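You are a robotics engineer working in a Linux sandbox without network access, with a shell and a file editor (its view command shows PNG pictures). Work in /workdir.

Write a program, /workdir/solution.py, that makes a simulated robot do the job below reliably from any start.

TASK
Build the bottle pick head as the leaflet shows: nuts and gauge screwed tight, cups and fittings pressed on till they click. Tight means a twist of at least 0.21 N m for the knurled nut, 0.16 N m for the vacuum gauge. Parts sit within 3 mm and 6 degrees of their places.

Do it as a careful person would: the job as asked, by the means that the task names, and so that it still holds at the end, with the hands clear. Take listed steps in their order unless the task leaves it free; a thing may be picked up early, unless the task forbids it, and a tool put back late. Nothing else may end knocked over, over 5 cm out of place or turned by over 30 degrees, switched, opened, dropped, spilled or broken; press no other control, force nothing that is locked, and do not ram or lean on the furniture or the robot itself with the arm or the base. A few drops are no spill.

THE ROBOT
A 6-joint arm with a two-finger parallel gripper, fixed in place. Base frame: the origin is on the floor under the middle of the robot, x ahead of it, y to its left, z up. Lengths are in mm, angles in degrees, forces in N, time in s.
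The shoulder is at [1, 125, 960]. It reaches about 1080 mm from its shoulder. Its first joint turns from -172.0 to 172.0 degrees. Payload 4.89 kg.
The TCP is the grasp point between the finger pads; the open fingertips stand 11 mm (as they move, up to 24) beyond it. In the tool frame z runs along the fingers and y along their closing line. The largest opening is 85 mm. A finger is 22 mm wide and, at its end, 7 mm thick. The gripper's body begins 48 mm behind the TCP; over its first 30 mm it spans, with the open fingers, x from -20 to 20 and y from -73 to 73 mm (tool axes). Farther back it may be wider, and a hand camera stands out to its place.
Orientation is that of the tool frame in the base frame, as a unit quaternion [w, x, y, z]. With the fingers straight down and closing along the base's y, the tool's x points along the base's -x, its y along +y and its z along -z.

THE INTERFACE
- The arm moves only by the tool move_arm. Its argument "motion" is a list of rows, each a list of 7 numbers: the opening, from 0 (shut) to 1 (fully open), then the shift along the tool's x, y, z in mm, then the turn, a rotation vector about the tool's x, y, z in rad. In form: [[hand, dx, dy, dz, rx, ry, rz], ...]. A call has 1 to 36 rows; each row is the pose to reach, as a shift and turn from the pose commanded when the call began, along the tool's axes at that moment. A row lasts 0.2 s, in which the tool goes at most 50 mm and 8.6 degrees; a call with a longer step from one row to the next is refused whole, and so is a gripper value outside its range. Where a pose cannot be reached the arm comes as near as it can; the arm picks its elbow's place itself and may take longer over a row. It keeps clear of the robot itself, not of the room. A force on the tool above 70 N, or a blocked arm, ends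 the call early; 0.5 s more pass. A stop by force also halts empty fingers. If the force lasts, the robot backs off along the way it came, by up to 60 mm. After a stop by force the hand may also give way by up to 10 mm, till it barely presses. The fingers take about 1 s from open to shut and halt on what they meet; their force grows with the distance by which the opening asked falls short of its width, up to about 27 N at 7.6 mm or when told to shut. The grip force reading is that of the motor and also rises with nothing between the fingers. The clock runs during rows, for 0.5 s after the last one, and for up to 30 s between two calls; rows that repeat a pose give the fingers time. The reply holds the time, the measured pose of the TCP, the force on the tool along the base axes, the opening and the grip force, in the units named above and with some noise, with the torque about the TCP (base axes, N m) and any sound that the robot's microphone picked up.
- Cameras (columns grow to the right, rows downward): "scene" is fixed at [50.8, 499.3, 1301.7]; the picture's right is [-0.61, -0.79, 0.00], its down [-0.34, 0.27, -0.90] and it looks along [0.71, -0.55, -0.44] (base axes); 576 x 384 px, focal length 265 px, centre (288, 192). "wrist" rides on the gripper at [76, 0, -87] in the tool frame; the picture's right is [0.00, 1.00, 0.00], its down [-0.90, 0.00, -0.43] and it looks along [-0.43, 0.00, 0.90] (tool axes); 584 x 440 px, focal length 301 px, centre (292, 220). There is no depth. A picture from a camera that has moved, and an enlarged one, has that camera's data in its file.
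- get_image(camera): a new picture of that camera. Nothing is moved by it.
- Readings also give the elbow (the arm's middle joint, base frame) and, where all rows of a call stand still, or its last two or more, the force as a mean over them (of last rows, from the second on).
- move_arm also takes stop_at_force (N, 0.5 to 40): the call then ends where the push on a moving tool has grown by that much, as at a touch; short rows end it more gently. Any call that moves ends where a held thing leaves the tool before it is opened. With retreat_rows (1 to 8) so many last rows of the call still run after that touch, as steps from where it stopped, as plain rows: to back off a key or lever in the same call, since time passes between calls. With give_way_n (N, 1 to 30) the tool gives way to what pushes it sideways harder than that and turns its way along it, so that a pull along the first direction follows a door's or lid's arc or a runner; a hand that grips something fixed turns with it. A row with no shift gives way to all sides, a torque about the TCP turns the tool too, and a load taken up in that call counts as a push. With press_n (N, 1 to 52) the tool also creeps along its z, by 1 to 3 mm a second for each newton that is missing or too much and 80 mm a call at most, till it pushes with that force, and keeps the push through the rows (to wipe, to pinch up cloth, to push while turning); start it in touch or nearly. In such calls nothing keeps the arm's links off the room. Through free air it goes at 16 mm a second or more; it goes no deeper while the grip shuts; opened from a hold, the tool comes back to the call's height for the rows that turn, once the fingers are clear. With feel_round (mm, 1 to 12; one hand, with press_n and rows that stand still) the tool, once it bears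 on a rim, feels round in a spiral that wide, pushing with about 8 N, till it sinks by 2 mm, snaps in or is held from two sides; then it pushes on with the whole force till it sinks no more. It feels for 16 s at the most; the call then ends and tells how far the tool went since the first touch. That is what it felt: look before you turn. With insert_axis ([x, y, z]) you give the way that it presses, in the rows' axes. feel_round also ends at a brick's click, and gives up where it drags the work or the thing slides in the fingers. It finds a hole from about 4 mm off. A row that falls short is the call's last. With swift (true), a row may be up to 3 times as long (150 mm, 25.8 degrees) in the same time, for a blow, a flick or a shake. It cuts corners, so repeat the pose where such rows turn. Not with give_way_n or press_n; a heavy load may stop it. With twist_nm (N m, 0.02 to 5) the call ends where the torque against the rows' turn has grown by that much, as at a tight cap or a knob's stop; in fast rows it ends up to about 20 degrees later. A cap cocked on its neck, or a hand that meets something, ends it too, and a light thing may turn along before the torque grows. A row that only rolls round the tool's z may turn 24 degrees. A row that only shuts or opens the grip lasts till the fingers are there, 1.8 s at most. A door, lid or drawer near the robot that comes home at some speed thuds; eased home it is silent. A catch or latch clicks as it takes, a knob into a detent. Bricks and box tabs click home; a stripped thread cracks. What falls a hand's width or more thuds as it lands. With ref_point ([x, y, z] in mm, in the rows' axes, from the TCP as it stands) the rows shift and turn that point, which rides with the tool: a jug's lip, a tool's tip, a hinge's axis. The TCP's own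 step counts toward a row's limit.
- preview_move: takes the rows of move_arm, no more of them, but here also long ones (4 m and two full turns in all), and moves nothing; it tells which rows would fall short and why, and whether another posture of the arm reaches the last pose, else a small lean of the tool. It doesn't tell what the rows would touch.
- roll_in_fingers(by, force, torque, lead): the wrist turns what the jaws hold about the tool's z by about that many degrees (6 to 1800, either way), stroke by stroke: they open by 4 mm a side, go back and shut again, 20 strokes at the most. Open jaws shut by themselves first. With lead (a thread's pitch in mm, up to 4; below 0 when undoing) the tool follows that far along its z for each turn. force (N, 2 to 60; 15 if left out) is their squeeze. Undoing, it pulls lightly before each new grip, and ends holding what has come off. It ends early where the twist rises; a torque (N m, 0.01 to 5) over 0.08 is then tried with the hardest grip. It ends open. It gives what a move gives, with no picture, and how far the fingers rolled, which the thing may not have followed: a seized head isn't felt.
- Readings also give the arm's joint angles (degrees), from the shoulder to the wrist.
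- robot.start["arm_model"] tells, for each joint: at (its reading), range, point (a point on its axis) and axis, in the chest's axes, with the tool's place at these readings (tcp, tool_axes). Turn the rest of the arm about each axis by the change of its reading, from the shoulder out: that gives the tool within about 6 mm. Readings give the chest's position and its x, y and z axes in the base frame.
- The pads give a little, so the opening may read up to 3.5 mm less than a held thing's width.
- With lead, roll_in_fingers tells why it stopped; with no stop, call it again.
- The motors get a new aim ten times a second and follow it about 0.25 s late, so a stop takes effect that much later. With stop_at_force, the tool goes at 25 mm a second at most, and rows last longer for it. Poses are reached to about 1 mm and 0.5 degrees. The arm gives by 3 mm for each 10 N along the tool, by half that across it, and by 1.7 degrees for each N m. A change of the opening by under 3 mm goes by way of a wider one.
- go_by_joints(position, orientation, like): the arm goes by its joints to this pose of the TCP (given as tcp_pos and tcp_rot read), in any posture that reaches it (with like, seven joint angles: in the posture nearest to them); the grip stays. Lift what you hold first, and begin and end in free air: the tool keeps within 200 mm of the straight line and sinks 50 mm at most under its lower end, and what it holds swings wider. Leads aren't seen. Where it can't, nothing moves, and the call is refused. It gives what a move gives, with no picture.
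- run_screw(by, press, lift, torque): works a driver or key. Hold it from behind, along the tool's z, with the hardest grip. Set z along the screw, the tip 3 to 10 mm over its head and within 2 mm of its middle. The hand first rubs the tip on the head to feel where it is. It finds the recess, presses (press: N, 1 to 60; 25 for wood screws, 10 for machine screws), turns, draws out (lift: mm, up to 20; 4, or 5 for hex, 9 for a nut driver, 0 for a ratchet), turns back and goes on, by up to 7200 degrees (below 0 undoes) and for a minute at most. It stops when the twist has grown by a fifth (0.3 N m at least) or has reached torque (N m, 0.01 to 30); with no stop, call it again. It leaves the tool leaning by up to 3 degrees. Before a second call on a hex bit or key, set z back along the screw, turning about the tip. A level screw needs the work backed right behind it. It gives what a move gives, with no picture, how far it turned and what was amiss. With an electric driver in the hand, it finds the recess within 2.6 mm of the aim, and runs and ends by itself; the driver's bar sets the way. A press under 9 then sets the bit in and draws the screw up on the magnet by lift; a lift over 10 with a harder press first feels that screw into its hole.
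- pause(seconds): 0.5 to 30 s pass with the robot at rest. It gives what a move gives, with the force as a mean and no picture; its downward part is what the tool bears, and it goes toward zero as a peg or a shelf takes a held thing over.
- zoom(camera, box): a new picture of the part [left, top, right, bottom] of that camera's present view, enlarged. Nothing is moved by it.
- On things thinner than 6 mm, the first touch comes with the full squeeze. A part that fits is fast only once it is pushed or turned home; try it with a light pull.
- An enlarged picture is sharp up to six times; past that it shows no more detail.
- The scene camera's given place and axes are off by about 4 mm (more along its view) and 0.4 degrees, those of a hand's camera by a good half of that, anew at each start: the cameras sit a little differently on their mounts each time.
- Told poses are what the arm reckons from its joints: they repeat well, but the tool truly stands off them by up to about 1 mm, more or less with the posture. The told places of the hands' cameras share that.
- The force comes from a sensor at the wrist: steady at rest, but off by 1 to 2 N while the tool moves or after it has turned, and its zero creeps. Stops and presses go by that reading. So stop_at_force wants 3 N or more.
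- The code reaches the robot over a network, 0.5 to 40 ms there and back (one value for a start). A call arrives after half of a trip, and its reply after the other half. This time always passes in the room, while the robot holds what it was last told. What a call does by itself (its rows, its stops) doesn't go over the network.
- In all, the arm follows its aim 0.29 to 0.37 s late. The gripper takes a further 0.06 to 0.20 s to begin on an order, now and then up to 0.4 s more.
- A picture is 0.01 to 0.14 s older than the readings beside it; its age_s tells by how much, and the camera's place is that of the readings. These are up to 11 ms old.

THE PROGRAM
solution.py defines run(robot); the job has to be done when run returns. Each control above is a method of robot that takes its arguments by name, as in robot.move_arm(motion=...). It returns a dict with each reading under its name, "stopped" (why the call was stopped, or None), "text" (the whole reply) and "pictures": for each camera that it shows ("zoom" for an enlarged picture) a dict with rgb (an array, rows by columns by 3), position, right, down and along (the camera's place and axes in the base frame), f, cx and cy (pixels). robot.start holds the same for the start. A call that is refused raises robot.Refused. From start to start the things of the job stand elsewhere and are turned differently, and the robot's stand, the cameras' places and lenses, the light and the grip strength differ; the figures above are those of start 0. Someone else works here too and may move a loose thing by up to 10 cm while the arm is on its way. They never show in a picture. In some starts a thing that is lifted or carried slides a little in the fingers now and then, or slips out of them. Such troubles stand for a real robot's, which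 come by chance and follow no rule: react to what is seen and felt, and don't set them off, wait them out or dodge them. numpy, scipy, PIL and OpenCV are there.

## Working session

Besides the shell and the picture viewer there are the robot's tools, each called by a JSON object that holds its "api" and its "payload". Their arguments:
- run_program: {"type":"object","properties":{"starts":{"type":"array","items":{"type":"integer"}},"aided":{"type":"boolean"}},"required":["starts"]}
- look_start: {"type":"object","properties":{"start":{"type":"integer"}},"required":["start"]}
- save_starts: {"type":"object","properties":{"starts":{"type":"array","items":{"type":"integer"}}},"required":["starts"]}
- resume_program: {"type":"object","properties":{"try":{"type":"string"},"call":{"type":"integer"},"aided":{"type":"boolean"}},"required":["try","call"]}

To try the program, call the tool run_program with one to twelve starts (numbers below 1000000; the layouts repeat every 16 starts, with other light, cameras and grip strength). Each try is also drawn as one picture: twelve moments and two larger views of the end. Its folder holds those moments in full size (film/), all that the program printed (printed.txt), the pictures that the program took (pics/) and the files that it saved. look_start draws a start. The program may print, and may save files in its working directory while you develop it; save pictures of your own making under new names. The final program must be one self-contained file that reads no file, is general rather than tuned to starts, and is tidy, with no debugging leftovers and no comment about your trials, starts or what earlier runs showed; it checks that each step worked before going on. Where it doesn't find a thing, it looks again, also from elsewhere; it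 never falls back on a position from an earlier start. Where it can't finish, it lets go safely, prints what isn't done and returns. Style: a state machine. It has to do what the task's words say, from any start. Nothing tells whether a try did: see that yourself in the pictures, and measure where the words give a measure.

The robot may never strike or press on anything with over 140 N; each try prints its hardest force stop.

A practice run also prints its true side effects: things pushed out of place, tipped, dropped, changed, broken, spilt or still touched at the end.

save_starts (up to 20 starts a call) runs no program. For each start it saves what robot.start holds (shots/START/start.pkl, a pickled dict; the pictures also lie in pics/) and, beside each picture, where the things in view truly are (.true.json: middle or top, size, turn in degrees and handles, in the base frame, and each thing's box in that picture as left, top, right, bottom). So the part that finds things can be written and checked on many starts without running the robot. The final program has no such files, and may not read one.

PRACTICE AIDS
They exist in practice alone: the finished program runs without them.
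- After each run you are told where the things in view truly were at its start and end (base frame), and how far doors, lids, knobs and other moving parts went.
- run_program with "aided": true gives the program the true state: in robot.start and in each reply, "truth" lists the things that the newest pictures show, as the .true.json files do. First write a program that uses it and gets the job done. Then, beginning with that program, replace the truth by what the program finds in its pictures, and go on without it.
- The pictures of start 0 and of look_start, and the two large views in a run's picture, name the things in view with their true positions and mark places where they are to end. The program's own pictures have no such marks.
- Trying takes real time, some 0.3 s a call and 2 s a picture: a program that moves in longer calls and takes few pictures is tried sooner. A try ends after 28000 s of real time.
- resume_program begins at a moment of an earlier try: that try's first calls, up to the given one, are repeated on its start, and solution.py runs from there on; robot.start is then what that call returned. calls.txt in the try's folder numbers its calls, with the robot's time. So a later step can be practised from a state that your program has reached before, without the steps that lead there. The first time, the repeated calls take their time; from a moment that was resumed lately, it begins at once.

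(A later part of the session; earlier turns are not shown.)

```bash
cd /workdir && cut -c1-230 runs/021_start67/log.txt | head -150
```

```text
   42 #29 cal [-1.56, 0.35, -1.18, 0.22, -0.33, -0.11] rings [ 520.2 -216.2  792.4  520.1 -386.3  792.3] bias [ 0.3 -1.5  0.3] 
   82 #62 survey bar [-114.6   -0.2  -36.3] tilt 1 s0.72; sleeve [-128.8  207.8  -37.6] tilt 0 s0.79; sleeve [ 92.3 449.9 -37.6] tilt 0 s0.76; nut [-60.  401.1 -27.2] tilt 1 s0.68; cup [ 100.3 -449.2  -37. ] tilt 1 s0.66; gauge [-
  120 #66    examine sleeve [ 92.3 449.9 -37.6] tilt 0 s0.76 -> [-0.3 -0.1 -0.3] tilt 0 s0.84 
  120 #66 PLAN sleeve [ 92.  449.8 -37.9] tilt 0 s0.84 cost 0.2 lean 0 hold [ 0.   0.  21.6] slant 0 open 33 -> SEAT 
  134 #73    hold slid=False [ 0.4  0.1 21.5] slant 0.1 | still s0.58 | other s0.59 [-0.2  0.   0.3] 0 
  138 #76       move_arm {'stop_at_force': 3.5} stopped in row 36: the force on the tool changed by as much  | heard None F [-0.2, 0.2, 0.2] w 19.6  
  146 #76    lower True off [-0.5 -0.3  0.1] lean 0 
  156 #82    examine sleeve [ 50. 140.  14.] tilt 0 s0.00 -> [-0.2 -0.4  0.1] tilt 0 s0.71 
  165 #86    examine sleeve [-128.8  207.8  -37.6] tilt 0 s0.79 -> [-0.2  0.3 -0.1] tilt 0 s0.77 
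  165 #86 PLAN sleeve [-129.1  208.1  -37.7] tilt 0 s0.77 cost 0.2 lean 0 hold [ 0.   0.  21.6] slant 0 open 33 -> SEAT 
  179 #93    hold slid=False [-0.3  0.1 21.6] slant 0.1 | still s0.53 | other s0.54 [-0.4  0.   0.5] 0 
  182 #95       move_arm {'stop_at_force': 3.5} stopped in row 36: the force on the tool changed by as much  | heard None F [0.5, -0.2, 0.0] w 19.2  
  190 #95    lower True off [0.2 0.5 0.2] lean 0 
  200 #101    examine sleeve [  50. -140.   14.] tilt 0 s0.00 -> [ 0.2  0.4 -0.3] tilt 0 s0.71 
  207 #105    examine spring [-40.8 156.7 -39.7] tilt 2 s0.59 -> [-0.6  0.2 -0. ] tilt 1 s0.72 
  207 #105 PLAN spring [-41.4 157.  -39.8] tilt 1 s0.72 cost 2.1 lean 1 hold [-3.   0.  20.3] slant 0 open 29 -> SEAT 
  220 #112    hold slid=False [-2.7  0.2 20.2] slant 0.4 | still s0.52 | other s0.59 [-1.2  0.   1.5] 0 
  223 #114       move_arm {'stop_at_force': 3.5} stopped in row 12: the force on the tool changed by as much  | heard None F [0.5, 0.0, -0.5] w 15.3  
  226 #114    lower True off [-0.3  0.3 -0.4] lean 0 
  236 #120    examine spring [50.  78.   8.3] tilt 0 s0.00 -> [0.1 0.3 0.4] tilt 0 s0.66 
  243 #124    examine spring [ 19.2 185.8 -40.2] tilt 4 s0.56 -> [-0.2 -0.   0.4] tilt 0 s0.67 
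  243 #124 PLAN spring [ 18.9 185.8 -39.8] tilt 0 s0.67 cost 3.0 lean 0 hold [ 0.   0.  20.3] slant 0 open 29 -> SEAT 
  255 #131    hold slid=False [-0.1  0.2 20.4] slant 1.2 | still s0.46 | other s0.51 [ 6.8 -0.2 -8.7] 12 
  259 #134       move_arm {'stop_at_force': 3.5} stopped in row 11: the force on the tool changed by as much  | heard None F [0.1, 0.2, 0.6] w 15.5  
  262 #134    lower True off [0.  0.4 0. ] lean 1 
  271 #140    examine spring [50.  26.   8.3] tilt 0 s0.00 -> [-0.4  0.5 -0.6] tilt 1 s0.64 
  279 #144    examine spring [-158.8   88.8  -39.5] tilt 1 s0.64 -> [-0.2 -0.  -0.6] tilt 0 s0.68 
  279 #144 PLAN spring [-159.    88.8  -40.1] tilt 0 s0.68 cost 1.0 lean 0 hold [ 0.   0.  20.3] slant 0 open 29 -> SEAT 
  295 #151    hold slid=True [ 6.4  0.1 12. ] slant 14.5 | still s0.37 | other s0.52 [ 6.5 -0.  -8.7] 14 
  295 #151 TROUBLE put the coil spring sits badly in the fingers
  297 #153    hold slid=False [ 6.4  0.1 12. ] slant 14.6 | still s0.50 | other s0.54 [-9.4  0.  12. ] 16 
  297 #154       move_arm {'stop_at_force': 4} stopped in row 16: the force on the tool changed by as much  | heard None F [0.1, 0.0, 0.9] w 15.3  
  312 #160    examine spring [50.  78.   8.3] tilt 0 s0.00 -> [-0.2  0.6  0.3] tilt 0 s0.66 
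  319 #164    examine spring [50.  26.   8.3] tilt 0 s0.00 -> [-0.5  0.5  0.5] tilt 1 s0.65 
  358 #197 survey bar [-114.5   -0.1  -36.5] tilt 1 s0.72; nut [-60.  401.2 -27.1] tilt 0 s0.68; nut [113.6 -14.9 -45.8] tilt 1 s0.66; cup [ 100.4 -449.1  -37.2] tilt 1 s0.66; cup [-176.6 -199.1  -37.9] tilt 1 s0.64; cup [ -21.9 -
  388 #201    examine spring [ 50.3 -26.3   9.5] tilt 1 s0.60 -> [-0.   0.1 -0.7] tilt 1 s0.65 
  388 #201 PLAN spring [ 50.3 -26.2   8.8] tilt 1 s0.65 cost 1.1 lean 1 hold [ 0.   0.  20.3] slant 0 open 29 -> SEAT 
  400 #208    hold slid=False [-0.3  0.1 20.4] slant 0.7 | still s0.52 | other s0.56 [ 6.9 -0.1 -8.6] 13 
  402 #210       move_arm {'stop_at_force': 3.5} stopped in row 10: the force on the tool changed by as much  | heard None F [0.1, 0.3, 0.0] w 15.5  
  405 #210    lower True off [0.2 0.1 0.6] lean 1 
  415 #216    examine spring [ 50.  -26.    8.3] tilt 0 s0.00 -> [-0.3  0.3  0.3] tilt 0 s0.61 
  423 #220    examine spring [116.5 388.9 -39.9] tilt 2 s0.51 -> [-0.6 -0.2 -0.2] tilt 0 s0.71 
  423 #220 PLAN spring [115.9 388.7 -40.2] tilt 0 s0.71 cost 0.9 lean 0 hold [ 0.   0.  20.3] slant 0 open 29 -> SEAT 
  427 #222 TROUBLE pick the coil spring is no longer where it was
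  438 #227    examine spring [50.  78.   8.3] tilt 0 s0.00 -> [0.1 0.5 0.8] tilt 1 s0.65 
  444 #231    examine spring [50.  26.   8.3] tilt 0 s0.00 -> [-0.3  0.4 -0.1] tilt 2 s0.59 
  451 #235    examine spring [ 50.  -26.    8.3] tilt 0 s0.00 -> [ 0.3 -0.3  1.2] tilt 1 s0.66 
  490 #268 survey bar [-114.7   -0.3  -36.6] tilt 1 s0.73; nut [-60.1 401.2 -27.6] tilt 1 s0.69; gauge [-181.2 -124.2  -33.2] tilt 0 s0.66; cup [-176.8 -199.3  -37.9] tilt 0 s0.66; nut [113.5 -15.1 -45.9] tilt 1 s0.65; cup [ 100.4
  524 #272    examine spring [116.3 388.9 -40.1] tilt 2 s0.49 -> [-0.4 -0.2  1.5] tilt 0 s0.67 
  524 #272 PLAN spring [115.9 388.7 -38.7] tilt 0 s0.67 cost 0.9 lean 0 hold [ 0.   0.  20.3] slant 0 open 29 -> SEAT 
  528 #274 TROUBLE pick the coil spring is no longer where it was
  539 #279    examine spring [50.  78.   8.3] tilt 0 s0.00 -> [0.1 0.5 0.9] tilt 1 s0.63 
  545 #283    examine spring [50.  26.   8.3] tilt 0 s0.00 -> [-0.   0.7  1.1] tilt 1 s0.57 
  552 #287    examine spring [ 50.  -26.    8.3] tilt 0 s0.00 -> [ 0.3 -0.1  1. ] tilt 1 s0.64 
  590 #320 survey bar [-114.7   -0.2  -36.4] tilt 1 s0.72; nut [-60.1 401.1 -27.1] tilt 1 s0.68; cup [ 100.5 -449.3  -37.1] tilt 1 s0.68; gauge [-181.1 -123.9  -33.4] tilt 1 s0.64; cup [-176.9 -199.1  -38.1] tilt 0 s0.63; cup [ -2
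  625 #324    examine spring [116.3 388.9 -39.8] tilt 2 s0.50 -> [-0.4 -0.4  0.1] tilt 0 s0.65 
  625 #324 PLAN spring [115.9 388.5 -39.7] tilt 0 s0.65 cost 0.9 lean 0 hold [ 0.   0.  20.3] slant 0 open 29 -> SEAT 
  629 #326 TROUBLE pick the coil spring is no longer where it was
  640 #331    examine spring [50.  78.   8.3] tilt 0 s0.00 -> [ 0.1  0.4 -0.1] tilt 1 s0.64 
  646 #335    examine spring [50.  26.   8.3] tilt 0 s0.00 -> [-0.2  0.5 -0.5] tilt 2 s0.60 
  652 #339    examine spring [ 50.  -26.    8.3] tilt 0 s0.00 -> [ 0.1 -0.1  0. ] tilt 1 s0.65 
  692 #372 survey bar [-114.6   -0.2  -36.6] tilt 1 s0.72; nut [-60.2 401.2 -27.4] tilt 1 s0.69; gauge [-180.9 -124.1  -33. ] tilt 1 s0.67; cup [-176.7 -199.1  -37.5] tilt 1 s0.65; nut [113.7 -15.  -45.7] tilt 1 s0.65; cup [ 100.5
  722 #376    examine spring [116.2 388.9 -40. ] tilt 1 s0.50 -> [-0.2 -0.4  0.6] tilt 0 s0.68 
  722 #376 PLAN spring [116.  388.6 -39.4] tilt 0 s0.68 cost 0.9 lean 0 hold [ 0.   0.  20.3] slant 0 open 29 -> SEAT 
  726 #378 TROUBLE pick the coil spring is no longer where it was
  736 #383    examine spring [50.  78.   8.3] tilt 0 s0.00 -> [0.  0.2 1.1] tilt 1 s0.63 
  743 #387    examine spring [50.  26.   8.3] tilt 0 s0.00 -> [-0.1  0.2 -0.7] tilt 1 s0.59 
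  750 #391    examine spring [ 50.  -26.    8.3] tilt 0 s0.00 -> [ 0.1 -0.  -0.2] tilt 1 s0.65 
  788 #424 survey bar [-114.6   -0.1  -36.3] tilt 1 s0.74; cup [-176.6 -199.1  -37.8] tilt 0 s0.67; nut [113.5 -15.  -45.6] tilt 1 s0.67; gauge [-180.9 -124.1  -33. ] tilt 1 s0.67; cup [ 100.8 -449.4  -37.5] tilt 1 s0.67; nut [-60
  818 #428    examine spring [116.1 388.9 -39.8] tilt 2 s0.53 -> [-0.1 -0.2  0.6] tilt 0 s0.68 
  818 #428 PLAN spring [115.9 388.7 -39.2] tilt 0 s0.68 cost 0.9 lean 0 hold [ 0.   0.  20.3] slant 0 open 29 -> SEAT 
  822 #430 TROUBLE pick the coil spring is no longer where it was
  832 #435    examine spring [50.  78.   8.3] tilt 0 s0.00 -> [-0.   0.5  0.8] tilt 1 s0.63 
  839 #439    examine spring [50.  26.   8.3] tilt 0 s0.00 -> [ 0.   0.4 -0.3] tilt 2 s0.60 
  846 #443    examine spring [ 50.  -26.    8.3] tilt 0 s0.00 -> [-0.   0.1  0. ] tilt 1 s0.62 
  885 #476 survey bar [-114.6   -0.2  -36.5] tilt 1 s0.71; nut [-60.  401.1 -27.1] tilt 1 s0.68; gauge [-180.9 -124.   -33.1] tilt 1 s0.67; cup [-176.6 -199.2  -37.9] tilt 1 s0.66; cup [ 100.6 -449.4  -37.3] tilt 1 s0.66; cup [ -2
  920 #480    examine spring [116.  388.8 -39.8] tilt 2 s0.49 -> [-0.1 -0.1  0.3] tilt 0 s0.70 
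  920 #480 PLAN spring [115.9 388.7 -39.5] tilt 0 s0.70 cost 0.9 lean 0 hold [ 0.   0.  20.3] slant 0 open 29 -> SEAT 
  924 #482 TROUBLE pick the coil spring is no longer where it was
  934 #487    examine spring [50.  78.   8.3] tilt 0 s0.00 -> [0.1 0.5 0.8] tilt 1 s0.63 
  941 #491    examine spring [50.  26.   8.3] tilt 0 s0.00 -> [-0.   0.4  1.1] tilt 0 s0.62 
  948 #495    examine spring [ 50.  -26.    8.3] tilt 0 s0.00 -> [ 0.3 -0.2  0.9] tilt 1 s0.65 
  986 #528 survey bar [-114.6   -0.2  -36.5] tilt 1 s0.74; nut [-60.1 401.3 -27.4] tilt 1 s0.69; cup [ 100.5 -449.4  -37.2] tilt 1 s0.67; gauge [-181.  -124.   -33.3] tilt 1 s0.66; nut [113.4 -14.9 -45.6] tilt 1 s0.65; cup [-176.7
 1017 #532    examine spring [116.1 389.2 -40.1] tilt 2 s0.51 -> [-0.1 -0.5  0.4] tilt 1 s0.66 
 1017 #532 PLAN spring [116.  388.7 -39.7] tilt 1 s0.66 cost 0.9 lean 1 hold [ 0.   0.  20.3] slant 0 open 29 -> SEAT 
 1021 #534 TROUBLE pick the coil spring is no longer where it was
 1031 #539    examine spring [50.  78.   8.3] tilt 0 s0.00 -> [0.3 0.2 0. ] tilt 0 s0.63 
 1038 #543    examine spring [50.  26.   8.3] tilt 0 s0.00 -> [-0.2  0.3 -0.1] tilt 2 s0.61 
 1044 #547    examine spring [ 50.  -26.    8.3] tilt 0 s0.00 -> [ 0.1  0.  -0.2] tilt 1 s0.65 
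 1083 #580 survey bar [-114.7   -0.2  -36.3] tilt 0 s0.72; nut [-60.  401.  -27.4] tilt 1 s0.69; gauge [-181.1 -124.   -33.2] tilt 0 s0.67; cup [-176.6 -199.2  -38. ] tilt 1 s0.67; cup [ 100.4 -449.3  -37.2] tilt 1 s0.66; nut [113
 1112 #584    examine spring [116.  388.9 -40. ] tilt 2 s0.51 -> [-0.2 -0.1  1.4] tilt 1 s0.63 
 1112 #584 PLAN spring [115.9 388.7 -38.6] tilt 1 s0.63 cost 0.9 lean 1 hold [ 0.   0.  20.3] slant 0 open 29 -> SEAT 
 1116 #586 TROUBLE pick the coil spring is no longer where it was
 1126 #591    examine spring [50.  78.   8.3] tilt 0 s0.00 -> [ 0.1  0.2 -0.1] tilt 1 s0.63 
 1133 #595    examine spring [50.  26.   8.3] tilt 0 s0.00 -> [-0.3  0.4 -0.3] tilt 2 s0.62 
 1140 #599    examine spring [ 50.  -26.    8.3] tilt 0 s0.00 -> [ 0.3 -0.   0.9] tilt 1 s0.67 
 1179 #632 survey bar [-114.6   -0.   -36.3] tilt 1 s0.72; nut [-60.1 401.1 -27.5] tilt 1 s0.67; gauge [-180.9 -123.9  -33.3] tilt 1 s0.66; cup [ 100.5 -449.3  -37.1] tilt 1 s0.65; cup [-176.6 -198.9  -37.9] tilt 1 s0.65; cup [ -2
 1209 #636    examine spring [116.  388.9 -40. ] tilt 2 s0.49 -> [ 0.1 -0.5  0.2] tilt 0 s0.63 
 1209 #636 PLAN spring [116.  388.4 -39.8] tilt 0 s0.63 cost 0.9 lean 0 hold [ 0.   0.  20.3] slant 0 open 29 -> SEAT 
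 1212 #638 TROUBLE pick the coil spring is no longer where it was
 1223 #643    examine spring [50.  78.   8.3] tilt 0 s0.00 -> [ 0.1  0.3 -0.2] tilt 1 s0.64 
 1230 #647    examine spring [50.  26.   8.3] tilt 0 s0.00 -> [0.1 0.6 0.8] tilt 1 s0.62 
 1237 #651    examine spring [ 50.  -26.    8.3] tilt 0 s0.00 -> [ 0.   0.1 -0.3] tilt 1 s0.65 
 1276 #684 survey bar [-114.6   -0.2  -36.4] tilt 1 s0.72; nut [-60.  401.3 -27.4] tilt 1 s0.69; gauge [-180.8 -124.   -33.2] tilt 1 s0.65; cup [-176.6 -199.2  -38.1] tilt 0 s0.65; cup [ 100.5 -449.2  -37.1] tilt 1 s0.65; cup [ -2
```

```bash
cd /workdir && wc -l src/*.py dev/*.py && cat build.sh
```

```text
   246 src/a_core.py
   308 src/b_shapes.py
   361 src/c_vision.py
   121 src/d_bench.py
   254 src/e_plan.py
   205 src/f_skills.py
   243 src/g_job.py
   109 dev/base.py
    41 dev/cal1.py
    26 dev/cal2.py
    30 dev/cal3.py
    49 dev/data.py
   172 dev/data1.py
    29 dev/ex1.py
    27 dev/ex10.py
    37 dev/ex2.py
    35 dev/ex3.py
    23 dev/ex4.py
    29 dev/ex5.py
    20 dev/ex6.py
    26 dev/ex7.py
    16 dev/ex8.py
    25 dev/ex9.py
    28 dev/lib.py
    17 dev/lib2.py
    73 dev/mech_head.py
    16 dev/mont.py
    21 dev/plane.py
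    20 dev/res_head.py
     6 dev/showpics.py
    21 dev/sv.py
    63 dev/tail.py
    18 dev/truths.py
    10 dev/world.py
  2725 total
#!/bin/bash
# build.sh [dev [hookfile]]
cd /workdir; cat src/*.py > solution.py
if [ "$1" = dev ]; then cat dev/tail.py $2 >> solution.py; fi
python -c "import ast;ast.parse(open('solution.py').read())"; wc -l solution.py
```

```bash
cd /workdir && cat src/a_core.py src/b_shapes.py
```

```text
"""Builds the bottle pick head as its leaflet shows.

Lengths are in mm and angles in degrees.  The job is a state machine (class
Job, at the end).  The sections before it hold the geometry, the arm, the
shapes of the things, the vision, the planner and the hand's skills.
"""
import enum
import itertools
from dataclasses import dataclass, field
from functools import cached_property, lru_cache

import cv2
import numpy as np
from scipy.ndimage import gaussian_filter1d, maximum_filter1d
from scipy.optimize import least_squares
from scipy.spatial.transform import Rotation


class Trouble(Exception):
    """A step did not go as planned."""


class Dropped(Trouble):
    """The held thing has left the fingers."""


# ---------------------------------------------------------------- geometry

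X, Y, Z = np.eye(3)
DOWN = np.diag([-1.0, 1.0, -1.0])


def vec(*values):
    return np.array(values, float)


def norm(v):
    return np.sqrt(dot(v, v))


def dot(a, b):
    return np.einsum("...i,...i", a, b)


def unit(v):
    return v / np.maximum(norm(v), 1e-9)[..., None]


def level(v):
    return v * vec(1, 1, 0)


def angle(a, b):
    return np.degrees(np.arccos(np.clip(dot(unit(a), unit(b)), -1, 1)))


def heading(v):
    return np.degrees(np.arctan2(v[1], v[0]))


def direction(yaw, tilt=90.0):
    """Unit vectors that lean from the vertical by tilt toward the heading yaw."""
    yaw, tilt = np.radians(np.broadcast_arrays(yaw, tilt))
    return np.stack([np.sin(tilt) * np.cos(yaw), np.sin(tilt) * np.sin(yaw), np.cos(tilt)], -1)


def circle(count):
    return level(direction(np.arange(count) * 360 / count))


def turn(axis, degrees):
    return cv2.Rodrigues(unit(axis) * np.radians(degrees))[0]


def swing(a, b):
    """The shortest rotation that takes direction a to direction b."""
    normal = np.cross(a, b)
    return turn(normal if norm(normal) > 1e-8 else np.cross(a, vec(0.6, 0.8, 0)), angle(a, b))


def lattice(*ranges):
    return np.stack(np.meshgrid(*ranges, indexing="ij"), -1).astype(float)


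@dataclass
class Pose:
    p: np.ndarray
    R: np.ndarray = field(default_factory=lambda: np.eye(3))

    @property
    def axis(self):
        return self.R[:, 2]

    @property
    def inverse(self):
        return Pose(-self.p @ self.R, self.R.T)

    def __matmul__(self, other):
        return Pose(self.out(other.p), self.R @ other.R)

    def out(self, local):
        return self.p + np.asarray(local, float) @ self.R.T

    def into(self, point):
        return (np.asarray(point, float) - self.p) @ self.R

    def at(self, *local):
        return Pose(self.out(local), self.R)

    def shifted(self, shift):
        return Pose(self.p + shift, self.R)

    def turned(self, rotation, about):
        return Pose(about + rotation @ (self.p - about), rotation @ self.R)

    def rotvec_to(self, other):
        return Rotation.from_matrix(self.R.T @ other.R).as_rotvec()

    def toward(self, other, share):
        return Pose(self.p + share * (other.p - self.p), self.R @ cv2.Rodrigues(share * self.rotvec_to(other))[0])

    def steps_to(self, other, step, turn_step=7.5):
        """Evenly spaced poses after this one, up to and with the other."""
        count = int(max(norm(other.p - self.p) / step, np.degrees(norm(self.rotvec_to(other))) / turn_step)) + 1
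        return [self.toward(other, k / count) for k in range(1, count + 1)]


# --------------------------------------------------------------------- arm

UPPER_ARM, FOREARM, SIDE_OFFSET, WRIST_LINK, TOOL_LENGTH = 425.0, 392.0, 134.0, 100.0, 242.2
FULL_OPENING, LINK_RADIUS = 85.0, 70.0
CAMERA = Pose(vec(76.0, 0, -87.15), turn(Y, -25.486) @ turn(Z, 90))


def fingertip(opening):
    """How far the fingertips stand beyond the TCP."""
    return np.sqrt(57.2 ** 2 - (opening / 2 - 5) ** 2) - 32.6


def tool_axes(yaw, along=-Z):
    """Fingers pointing along a direction, with the camera looking toward the heading yaw."""
    return swing(-Z, along) @ turn(Z, yaw) @ DOWN


class Arm:
    """Moves the tool to poses in the base frame and keeps the last readings.

    Rows count from the commanded pose, which is not told and differs a little
    from the measured one, as the joints stick; aim is the estimate of it.
    """

    def __init__(self, robot):
        self.robot = robot
        model = robot.start["arm_model"]
        self.base = np.add(robot.start["chest position"], model["point"][0])
        self.limits = np.delete(np.array(model["range"], float), 2, 0)
        self.reply = robot.start
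        self.bias = np.zeros(3)
        self.aim, self.doubt = self.pose, 1.0
        self.opening = min(self.width, FULL_OPENING)

    @property
    def pose(self):
        w, x, y, z = self.reply["tcp_rot"]
        return Pose(self.bias + self.reply["tcp_pos"], Rotation.from_quat([x, y, z, w]).as_matrix())

    @property
    def width(self):
        return self.reply["grip_width"]

    def rebase(self, offset):
        """Shifts the readings, so that they agree with the places told for the camera."""
        self.bias, self.aim = self.bias + offset, self.aim.shifted(offset)

    def solve(self, pose):
        """Joint angles for a pose (elbow up), and the chain of points from the elbow to the wrist."""
        x, y, z = pose.R.T
        wrist = pose.p - TOOL_LENGTH * z - self.base
        q1 = np.arctan2(wrist[1], wrist[0]) - np.arcsin(min(1, SIDE_OFFSET / norm(wrist[:2])))
        ahead, left = vec(np.cos(q1), np.sin(q1), 0), vec(-np.sin(q1), np.cos(q1), 0)
        link = unit((z @ ahead) * Z - z[2] * ahead)
        fore = wrist - WRIST_LINK * link
        r, h = fore @ ahead, fore[2]
        q3 = np.arccos(min(1, (r * r + h * h - UPPER_ARM ** 2 - FOREARM ** 2) / (2 * UPPER_ARM * FOREARM)))
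        q2 = np.arctan2(r, h) - np.arctan2(FOREARM * np.sin(q3), UPPER_ARM + FOREARM * np.cos(q3))
        q4 = q2 + q3 + np.arctan2(link[2], link @ ahead)
        joints = np.degrees([q1, q2, q3, q4, np.arccos(z @ left), np.arctan2(link @ y, -link @ x)])
        elbow = UPPER_ARM * (np.sin(q2) * ahead + np.cos(q2) * Z)
        return joints, self.base + np.array([elbow, fore - 127 * left, fore, wrist])

    def links(self, pose):
        """Points along the forearm's end and the wrist."""
        elbow, *chain = self.solve(pose)[1]
        chain = [0.3 * elbow + 0.7 * chain[0], *chain]
        return np.vstack([np.linspace(a, b, 3) for a, b in zip(chain, chain[1:])])

    def reaches(self, pose, spare=12.0):
        joints, chain = self.solve(pose)
        return bool(np.all(joints > self.limits[:, 0] + spare) and np.all(joints < self.limits[:, 1] - spare)
                    and abs(joints[4] - 90) < 80 - spare and norm(level(chain[2] - self.base)) > 200 + 3 * spare)

    def yaw_of(self, pose):
        """The yaw of tool_axes, counted so that the last joint does not pass its ends between two of them."""
        yaw = heading(swing(pose.axis, -Z) @ -pose.R[:, 0])
        joints = self.solve(pose)[0]
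        return yaw + 360 * round((joints[0] - joints[5] - yaw) / 360)

    def sweep(self, goal, step):
        """Poses on a straight line to a goal, along which the wrist turns the way that its joints allow."""
        start, yaws = self.aim, (self.yaw_of(self.aim), self.yaw_of(goal))
        turns = np.hypot(yaws[1] - yaws[0], angle(start.axis, goal.axis))
        count = int(max(norm(goal.p - start.p) / step, turns / 7)) + 1
        return [Pose(start.p + share * (goal.p - start.p),
                     tool_axes(np.interp(share, (0, 1), yaws), start.axis + share * (goal.axis - start.axis)))
                for share in np.arange(1, count + 1) / count]

    def take(self, reply, aim=None):
        """Keeps a reply and weighs the measured pose against the one aimed at."""
        self.reply = reply
        now = self.pose
        if aim is None or reply["stopped"] or norm(aim.p - now.p) > 3 or norm(aim.rotvec_to(now)) > 0.02:
            self.aim, self.doubt = now, 1.0
        else:
            grown = self.doubt + 0.1 + (norm(aim.p - self.aim.p) / 150) ** 2
            self.doubt = grown / (grown + 1)
            self.aim = Pose(aim.toward(now, self.doubt).p, aim.toward(now, 0.4).R)
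        return reply

    def follow(self, poses, **options):
        """One row for each pose, in as many calls as that takes; ends early if a call is stopped."""
        for first in range(0, len(poses), 36):
            chunk, aim = poses[first:first + 36], self.aim
            rows = np.array([[self.opening / FULL_OPENING, *aim.into(q.p), *aim.rotvec_to(q)] for q in chunk])
            reply = self.robot.move_arm(motion=rows.tolist(), **options)
            self.take(reply, None if "press_n" in options else chunk[-1])
            if reply["stopped"] or norm(self.aim.p - chunk[-1].p) > 4 or norm(self.aim.rotvec_to(chunk[-1])) > 0.015:
                break
        return self.reply

    def move(self, *goals, step=40.0, settle=2, **options):
        legs = zip((self.aim,) + goals, goals)
        return self.follow([q for a, b in legs for q in a.steps_to(b, step)] + [goals[-1]] * settle, **options)

    def grip(self, opening):
        self.opening = float(opening)
        return self.follow([self.aim] * 2)


# ------------------------------------------------------------------ solids

LEAST_GAP, ROOMY_GAP = 1.4, 5.0


@dataclass
class Solid:
    """A box, or a cylinder round its third axis."""
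    pose: Pose
    half: np.ndarray
    round: bool = False

    def skin(self, spacing):
        """Points all over the surface."""
        ticks = [np.linspace(-1, 1, int(2 * h / spacing) + 2) for h in self.half]
        points = lattice(*ticks).reshape(-1, 3)
        points = points[abs(points).max(1) > 0.999]
        if self.round:
            points[:, :2] = unit(points[:, :2]) * abs(points[:, :2]).max(1, keepdims=True)
        return self.pose.out(points * self.half)

    @cached_property
    def fine_skin(self):
        return self.skin(5)


def box(frame, *spans):
    low, high = np.sort(np.array(spans, float)).T
    return Solid(frame.at(*(low + high) / 2), (high - low) / 2)


def post(frame, radius, low, high):
    return Solid(frame.at(0, 0, (low + high) / 2), vec(radius, radius, (high - low) / 2), True)


class Solids:
    """Several solids, packed to give many distances at once."""

    def __init__(self, solids):
        self.solids = list(solids)
        self.axes = np.array([s.pose.R.T for s in self.solids], np.float32)
        self.offsets = np.array([s.pose.p @ s.pose.R for s in self.solids], np.float32)[..., None]
        self.halves = np.array([s.half for s in self.solids], np.float32)[..., None]
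        self.round = np.array([s.round for s in self.solids])

    def distances(self, points, which=slice(None)):
        """Signed distances, one row for each solid."""
        local = abs(self.axes[which] @ np.reshape(points, (-1, 3)).T.astype(np.float32) - self.offsets[which])
        round_ = self.round[which]
        local[round_, 0] = np.sqrt(np.square(local[round_, :2]).sum(1))
        local[round_, 1] = 0
        beyond = local - self.halves[which]
        return np.sqrt(np.square(np.maximum(beyond, 0)).sum(1)) + np.minimum(beyond.max(1), 0)

    def gap(self, points):
        """Signed distance of each point from the nearest solid."""
        return self.distances(points).min(0).reshape(np.shape(points)[:-1])

    def gripper_gap(self, poses, opening):
        """The gripper's least distance from the solids at some poses; exact between LEAST_GAP and ROOMY_GAP."""
        patches, radii = gripper_patches(opening)
        rough = self.distances([pose.out(patches[:, 0]) for pose in poses]).reshape(-1, len(poses), len(radii))
        close = rough - radii < ROOMY_GAP
        if rough.min() < LEAST_GAP or not close.any():
            return rough.min()
        points = [pose.out(patches[which].reshape(-1, 3)) for pose, which in zip(poses, close.any(0))]
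        return self.distances(np.vstack(points), close.any((1, 2))).min()

    def near(self, points, reach):
        far = self.distances(points).min(1)
        return Solids(s for s, d in zip(self.solids, far) if d <= max(reach, far.min()))


@lru_cache(None)
def gripper(opening):
    """The solids of the gripper in the tool frame; the last one is the camera."""
    tool, tip, inner = Pose(np.zeros(3)), fingertip(opening), opening / 2
    solids = []
    for side in (tool, Pose(tool.p, turn(Z, 180))):
        finger = side.at(0, inner, tip)
        solids += [box(finger, (-11, 11), (0, 7.5), (-38, 0)), box(finger, (-7.5, 7.5), (7, 14.5), (-40, -7)),
                   box(finger, (-13.5, 13.5), (2, 22), (-54, -39)), box(finger, (-13.5, 13.5), (16, 32), (-57, -45))]
        hinge = vec(0, 62 + opening / 17, -69 - opening / 4.25)
        for a, b, half_width in ((vec(0, inner + 26, tip - 51), hinge, 7), (vec(0, 30, -88), hinge, 7),
                                 (vec(0, inner + 8, tip - 46), vec(0, 13, -78), 18)):
            link = side @ Pose((a + b) / 2, swing(Z, a - b))
            solids.append(Solid(link, vec(half_width, 6, norm(a - b) / 2 + 5)))
    return solids + [box(tool, (-20, 20), (-20, 20), (-80, -48)), box(tool, (-32, 32), (-42, 42), (-102, -76)),
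                     post(tool, 42, -200, -102), box(tool, (-56, -30), (-13, 13), (-120, -84)),
                     box(tool, (40, 98), (-14, 14), (-117, -82))]


@lru_cache(None)
def gripper_skin(opening, spacing):
    return np.vstack([s.skin(spacing if s.pose.p[2] > -15 else 1.7 * spacing) for s in gripper(opening)])


@lru_cache(None)
def gripper_patches(opening):
    """The gripper's skin cut into small patches, each with its middle point first, and their radii."""
    patches = [gripper_skin(opening, 4)]
    for _ in range(7):
        patches = [half for p in patches for half in np.array_split(p[p[:, np.ptp(p, axis=0).argmax()].argsort()], 2)]
    patches = np.array([np.resize(p[norm(p - p.mean(0)).argsort()], patches[0].shape) for p in patches])
    return patches, norm(patches - patches[:, :1]).max(1)


# ------------------------------------------------------------------ things

OUTLINE_POINTS = 96


def spread(*arrays):
    """OUTLINE_POINTS evenly chosen rows of each array."""
    return [a[np.linspace(0, len(a) - 1, OUTLINE_POINTS).round().astype(int)] for a in arrays]


@dataclass(eq=False)
class Turned:
    """A kind of part that is round about its axis; its pose is that of its middle, upright as when fitted."""
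    name: str
    count: int
    colour: str
    profile: list     # (radius, height) round the half section
    coloured: tuple   # heights between which it shows its colour
    zone: tuple       # heights between which the pads may hold it
    width: float      # its width there
    rests: tuple      # tilts at which it lies still on a table
    reversible: bool = False

    @cached_property
    def height(self):
        return max(z for _, z in self.profile)

    @cached_property
    def section(self):
        return np.array(self.profile, float) - [0, self.height / 2]

    @cached_property
    def size(self):
        return norm(self.section).max()

    def solids(self, pose):
        walls = zip(self.section, self.section[1:])
        return [post(pose, max(a[0], b[0]), a[1], b[1]) for a, b in walls if b[1] > a[1]]

    @cached_property
    def skin(self):
        walls = zip(self.section, self.section[1:])
        rings = np.vstack([np.linspace(a, b, int(norm(b - a) / 7) + 2) for a, b in walls if b[1] > a[1]])
        return np.vstack([r * circle(16) + z * Z for r, z in np.unique(rings, axis=0)])

    def first_hits(self, points, sight, steps):
        """The height at which each ray, followed through the steps along sight, first meets the part."""
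        plan = np.zeros((2000, 500), np.uint8)
        cv2.fillPoly(plan, [np.round(self.section * 20 + [0, 1000]).astype(np.int32)], 1)
        trail = points[:, None] + steps[:, None] * sight
        rows, columns = np.clip(trail[..., 2] * 20 + 1000, 0, 1999), np.clip(norm(trail[..., :2]) * 20, 0, 499)
        inside = cv2.erode(plan, np.ones((5, 5)))[rows.astype(int), columns.astype(int)] > 0
        return np.where(inside.any(1), trail[np.arange(len(points)), inside.argmax(1), 2] + self.height / 2, np.nan)

    @lru_cache(None)
    def aspect(self, slope):
        """Edges as seen from an angle to the axis: points, directions, and points inside and outside."""
        sight, points, tangents = direction(0, np.clip(slope, 1, 179)), [], []
        for a, b in zip(self.section, np.roll(self.section, -1, 0)):
            spokes, normal = circle(int(7 * a[0]) + 1), unit(b - a)[::-1] * [1, -1]
            if a[0] > 0:
                points.append(a[0] * spokes + a[1] * Z)
                tangents.append(np.cross(Z, spokes))
            if normal[0] * sight[0] > abs(normal[1] * sight[2]):
                yaw = np.degrees(np.arccos(-normal[1] * sight[2] / (normal[0] * sight[0])))
                for spoke in direction([yaw, -yaw]):
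                    points.append(np.linspace(a, b, int(1.6 * norm(b - a)) + 2)[1:-1] @ [spoke, Z])
                    tangents.append(np.tile(unit(b - a) @ [spoke, Z], (len(points[-1]), 1)))
        points, tangents = np.vstack(points), np.vstack(tangents)
        shown = np.isnan(self.first_hits(points, sight, np.arange(0.5, 60, 0.5)))
        points, tangents = points[shown], tangents[shown]
        beside = points + vec(1.3, -1.3)[:, None, None] * unit(np.cross(tangents, sight))
        hits = self.first_hits(beside.reshape(-1, 3), sight, np.arange(60, -60, -0.5)).reshape(2, -1)
        painted = (hits >= self.coloured[0]) & (hits <= self.coloured[1])
        inner = beside[painted if painted.any() else ~np.isnan(hits)]
        return np.array(spread(points, tangents, inner, beside[np.isnan(hits)]), np.float32)

    def outline(self, places, axes, stride):
        """For poses in a camera's frame, the aspects in that camera's axes."""
        axis, sight = axes[:, :, 2], unit(-places)
        side = unit(np.cross(axis, sight + 1e-5))
        slopes, index = np.unique(np.round(angle(axis, sight) / 6).astype(int) * 6, return_inverse=True)
        aspects = np.array([self.aspect(slope)[:, ::stride] for slope in slopes.tolist()])
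        return aspects[index] @ np.stack([np.cross(side, axis), side, axis], 1).astype(np.float32)[:, None]


@dataclass(eq=False)
class Plate:
    """A kind of flat thing; its pose is that of its middle, with the second axis along its length."""
    name: str
    colour: str
    half: np.ndarray
    holes: list = ()   # (u, v, radius)
    pins: list = ()    # (u, v, radius, height)
    rests: tuple = (0,)

    @cached_property
    def height(self):
        return 2 * self.half[2]

    @cached_property
    def width(self):
        return 2 * self.half[0]

    @cached_property
    def size(self):
        return norm(self.half)

    def solids(self, pose):
        return [Solid(pose, self.half)] + [post(pose.at(u, v, self.half[2]), r, 0, h) for u, v, r, h in self.pins]

    @cached_property
    def skin(self):
        return Solid(Pose(np.zeros(3)), self.half).skin(10)

    @cached_property
    def aspect(self):
        corners = self.half * [[1, 1, 1], [-1, 1, 1], [-1, -1, 1], [1, -1, 1]]
        sides = list(zip(corners, np.roll(corners, -1, 0)))
        points = [np.linspace(a, b, int(2 * norm(b - a) ** 0.5))[1:-1] for a, b in sides]
        tangents = [np.tile(unit(line[1] - line[0]), (len(line), 1)) for line in points]
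        rim, inward = np.vstack(points), np.cross(Z, np.vstack(tangents))
        points += [vec(u, v, self.half[2]) + r * circle(12) for u, v, r in self.holes]
        tangents += [np.cross(Z, circle(12))] * len(self.holes)
        return np.array(spread(np.vstack(points), np.vstack(tangents), rim + 4 * inward, rim - 14 * inward), np.float32)

    def outline(self, places, axes, stride):
        return self.aspect[:, ::stride] @ axes.transpose(0, 2, 1).astype(np.float32)[:, None]


@dataclass(eq=False)
class Thing:
    kind: object
    pose: Pose
    score: float = 0.0

    @cached_property
    def solids(self):
        return self.kind.solids(self.pose)

    @property
    def skin(self):
        return self.pose.out(self.kind.skin)

    @property
    def tilt(self):
        return angle(self.pose.axis, Z)


# The manifold's frame has its origin at the gauge port; u points to the row of seats and v to the blue port.
STEM_PLACES, STUD_PLACES, ROW, TABLE = (78, 26, -26, -78), (140, -140), 50, -52
PORT_SPACING, RING_RADIUS, RING_HEIGHT = 170, 13.9, 0.4

SLEEVE = Turned("spacer sleeve", 2, "dark", [(4.5, 0), (10, 0), (10, 28), (4.5, 28)],
                (0, 28), (0, 28), 20, (0, 90), True)
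SPRING = Turned("coil spring", 4, "gold", [(6.1, 0), (7.4, 0), (7.4, 23), (6.1, 23)],
                (0, 23), (0, 23), 15.8, (0, 90), True)
STEM = Turned("cup stem", 4, "steel",
              [(0, 0), (3.5, 0), (4.75, 1.5), (4.75, 43.5), (9, 43.5), (9, 50), (6, 50), (6, 81.5), (5, 84),
               (3.8, 84), (3.8, 90), (2.3, 92), (0, 92)], (0, 92), (50, 81.5), 12, (90,))
NUT = Turned("knurled nut", 2, "dark", [(4.2, 0), (8, 0), (8, 4), (13.8, 4), (13.8, 14), (4.2, 14)],
             (0, 14), (4, 14), 27.5, (0, 90, 180))
CUP = Turned("suction cup", 4, "red",
             [(4, 0), (7.4, 0), (7.4, 10), (16, 13.6), (16, 15), (11, 18.2), (16, 21.1), (16, 22.6), (11, 25),
              (17, 29.5), (2.9, 25.4)], (0, 30), (13.6, 29.5), 33, (0, 58, 88, 180))
RED_FITTING, BLUE_FITTING = (
    Turned(colour + " air fitting", 1, colour,
           [(0, 0), (3.3, 0), (4.75, 1.5), (4.75, 11), (9, 11), (9, 16.5), (8.4, 16.5), (8.4, 36), (2.9, 36),
            (2.9, 20), (0, 20)], (17, 36), (16.5, 36), 17, (0, 90, 180)) for colour in ("red", "blue"))
GAUGE = Turned("vacuum gauge", 1, "dark",
               [(0, 0), (3.3, 0), (4.75, 1.5), (4.75, 8), (8, 8), (8, 21), (17, 21), (20, 23), (20, 38), (18, 38),
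                (0, 38)], (21, 37), (23, 38), 40, (0, 54, 90, 180))
PARTS = (SLEEVE, SPRING, STEM, NUT, CUP, RED_FITTING, BLUE_FITTING, GAUGE)

BAR = Plate("keeper bar", "blue", vec(14, 160, 4),
            [(0, v, 6.5) for v in STEM_PLACES] + [(0, v, 4.5) for v in STUD_PLACES])
STEM_BOARD = Plate("stem board", "white", vec(85, 105, 9), [(60, v, 5.2) for v in STEM_PLACES],
                   [(u, v, 4.2, 9) for u in (-60, 0) for v in STEM_PLACES])
CUP_BOARD = Plate("cup board", "white", vec(88, 100, 9), [(u, 70, 5.2) for u in (-60, 0, 60)],
                  [(u, v, 3.5, 9) for u in (-35, 35) for v in (0, -66)])


def manifold_solids(frame):
    return ([box(frame, (-22, 75), (-165, 165), (-30, 0)), box(frame, (-33, 90), (-90, 90), (TABLE, TABLE + 8)),
             post(frame.at(28, 0, 0), 45, TABLE, -30)]
            + [post(frame.at(u, v, 0), 8, TABLE, TABLE + 15) for u in (-17, 75) for v in (-75, 75)]
            + [post(frame.at(ROW, v, 0), 4, 0, 48) for v in STUD_PLACES])


def rest_solids(bar):
    """The wooden rest, from the pose of the bar that lies on it."""
    return [box(bar.at(0, v, 0), (-24, 24), (-5, 5), (-16, -4)) for v in (-110, 110)] + [
        box(bar, (-5, 5), (-105, 105), (-16, -12))]


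def leaflet_solids(foot):
    """The leaning leaflet and its prop, from the middle of its lower edge."""
    return [box(foot @ Pose(np.zeros(3), turn(Y, 34)), (-3, 25), (-218, 218), (0, 330)),
            box(foot, (20, 200), (-218, 218), (0, 30))]
```

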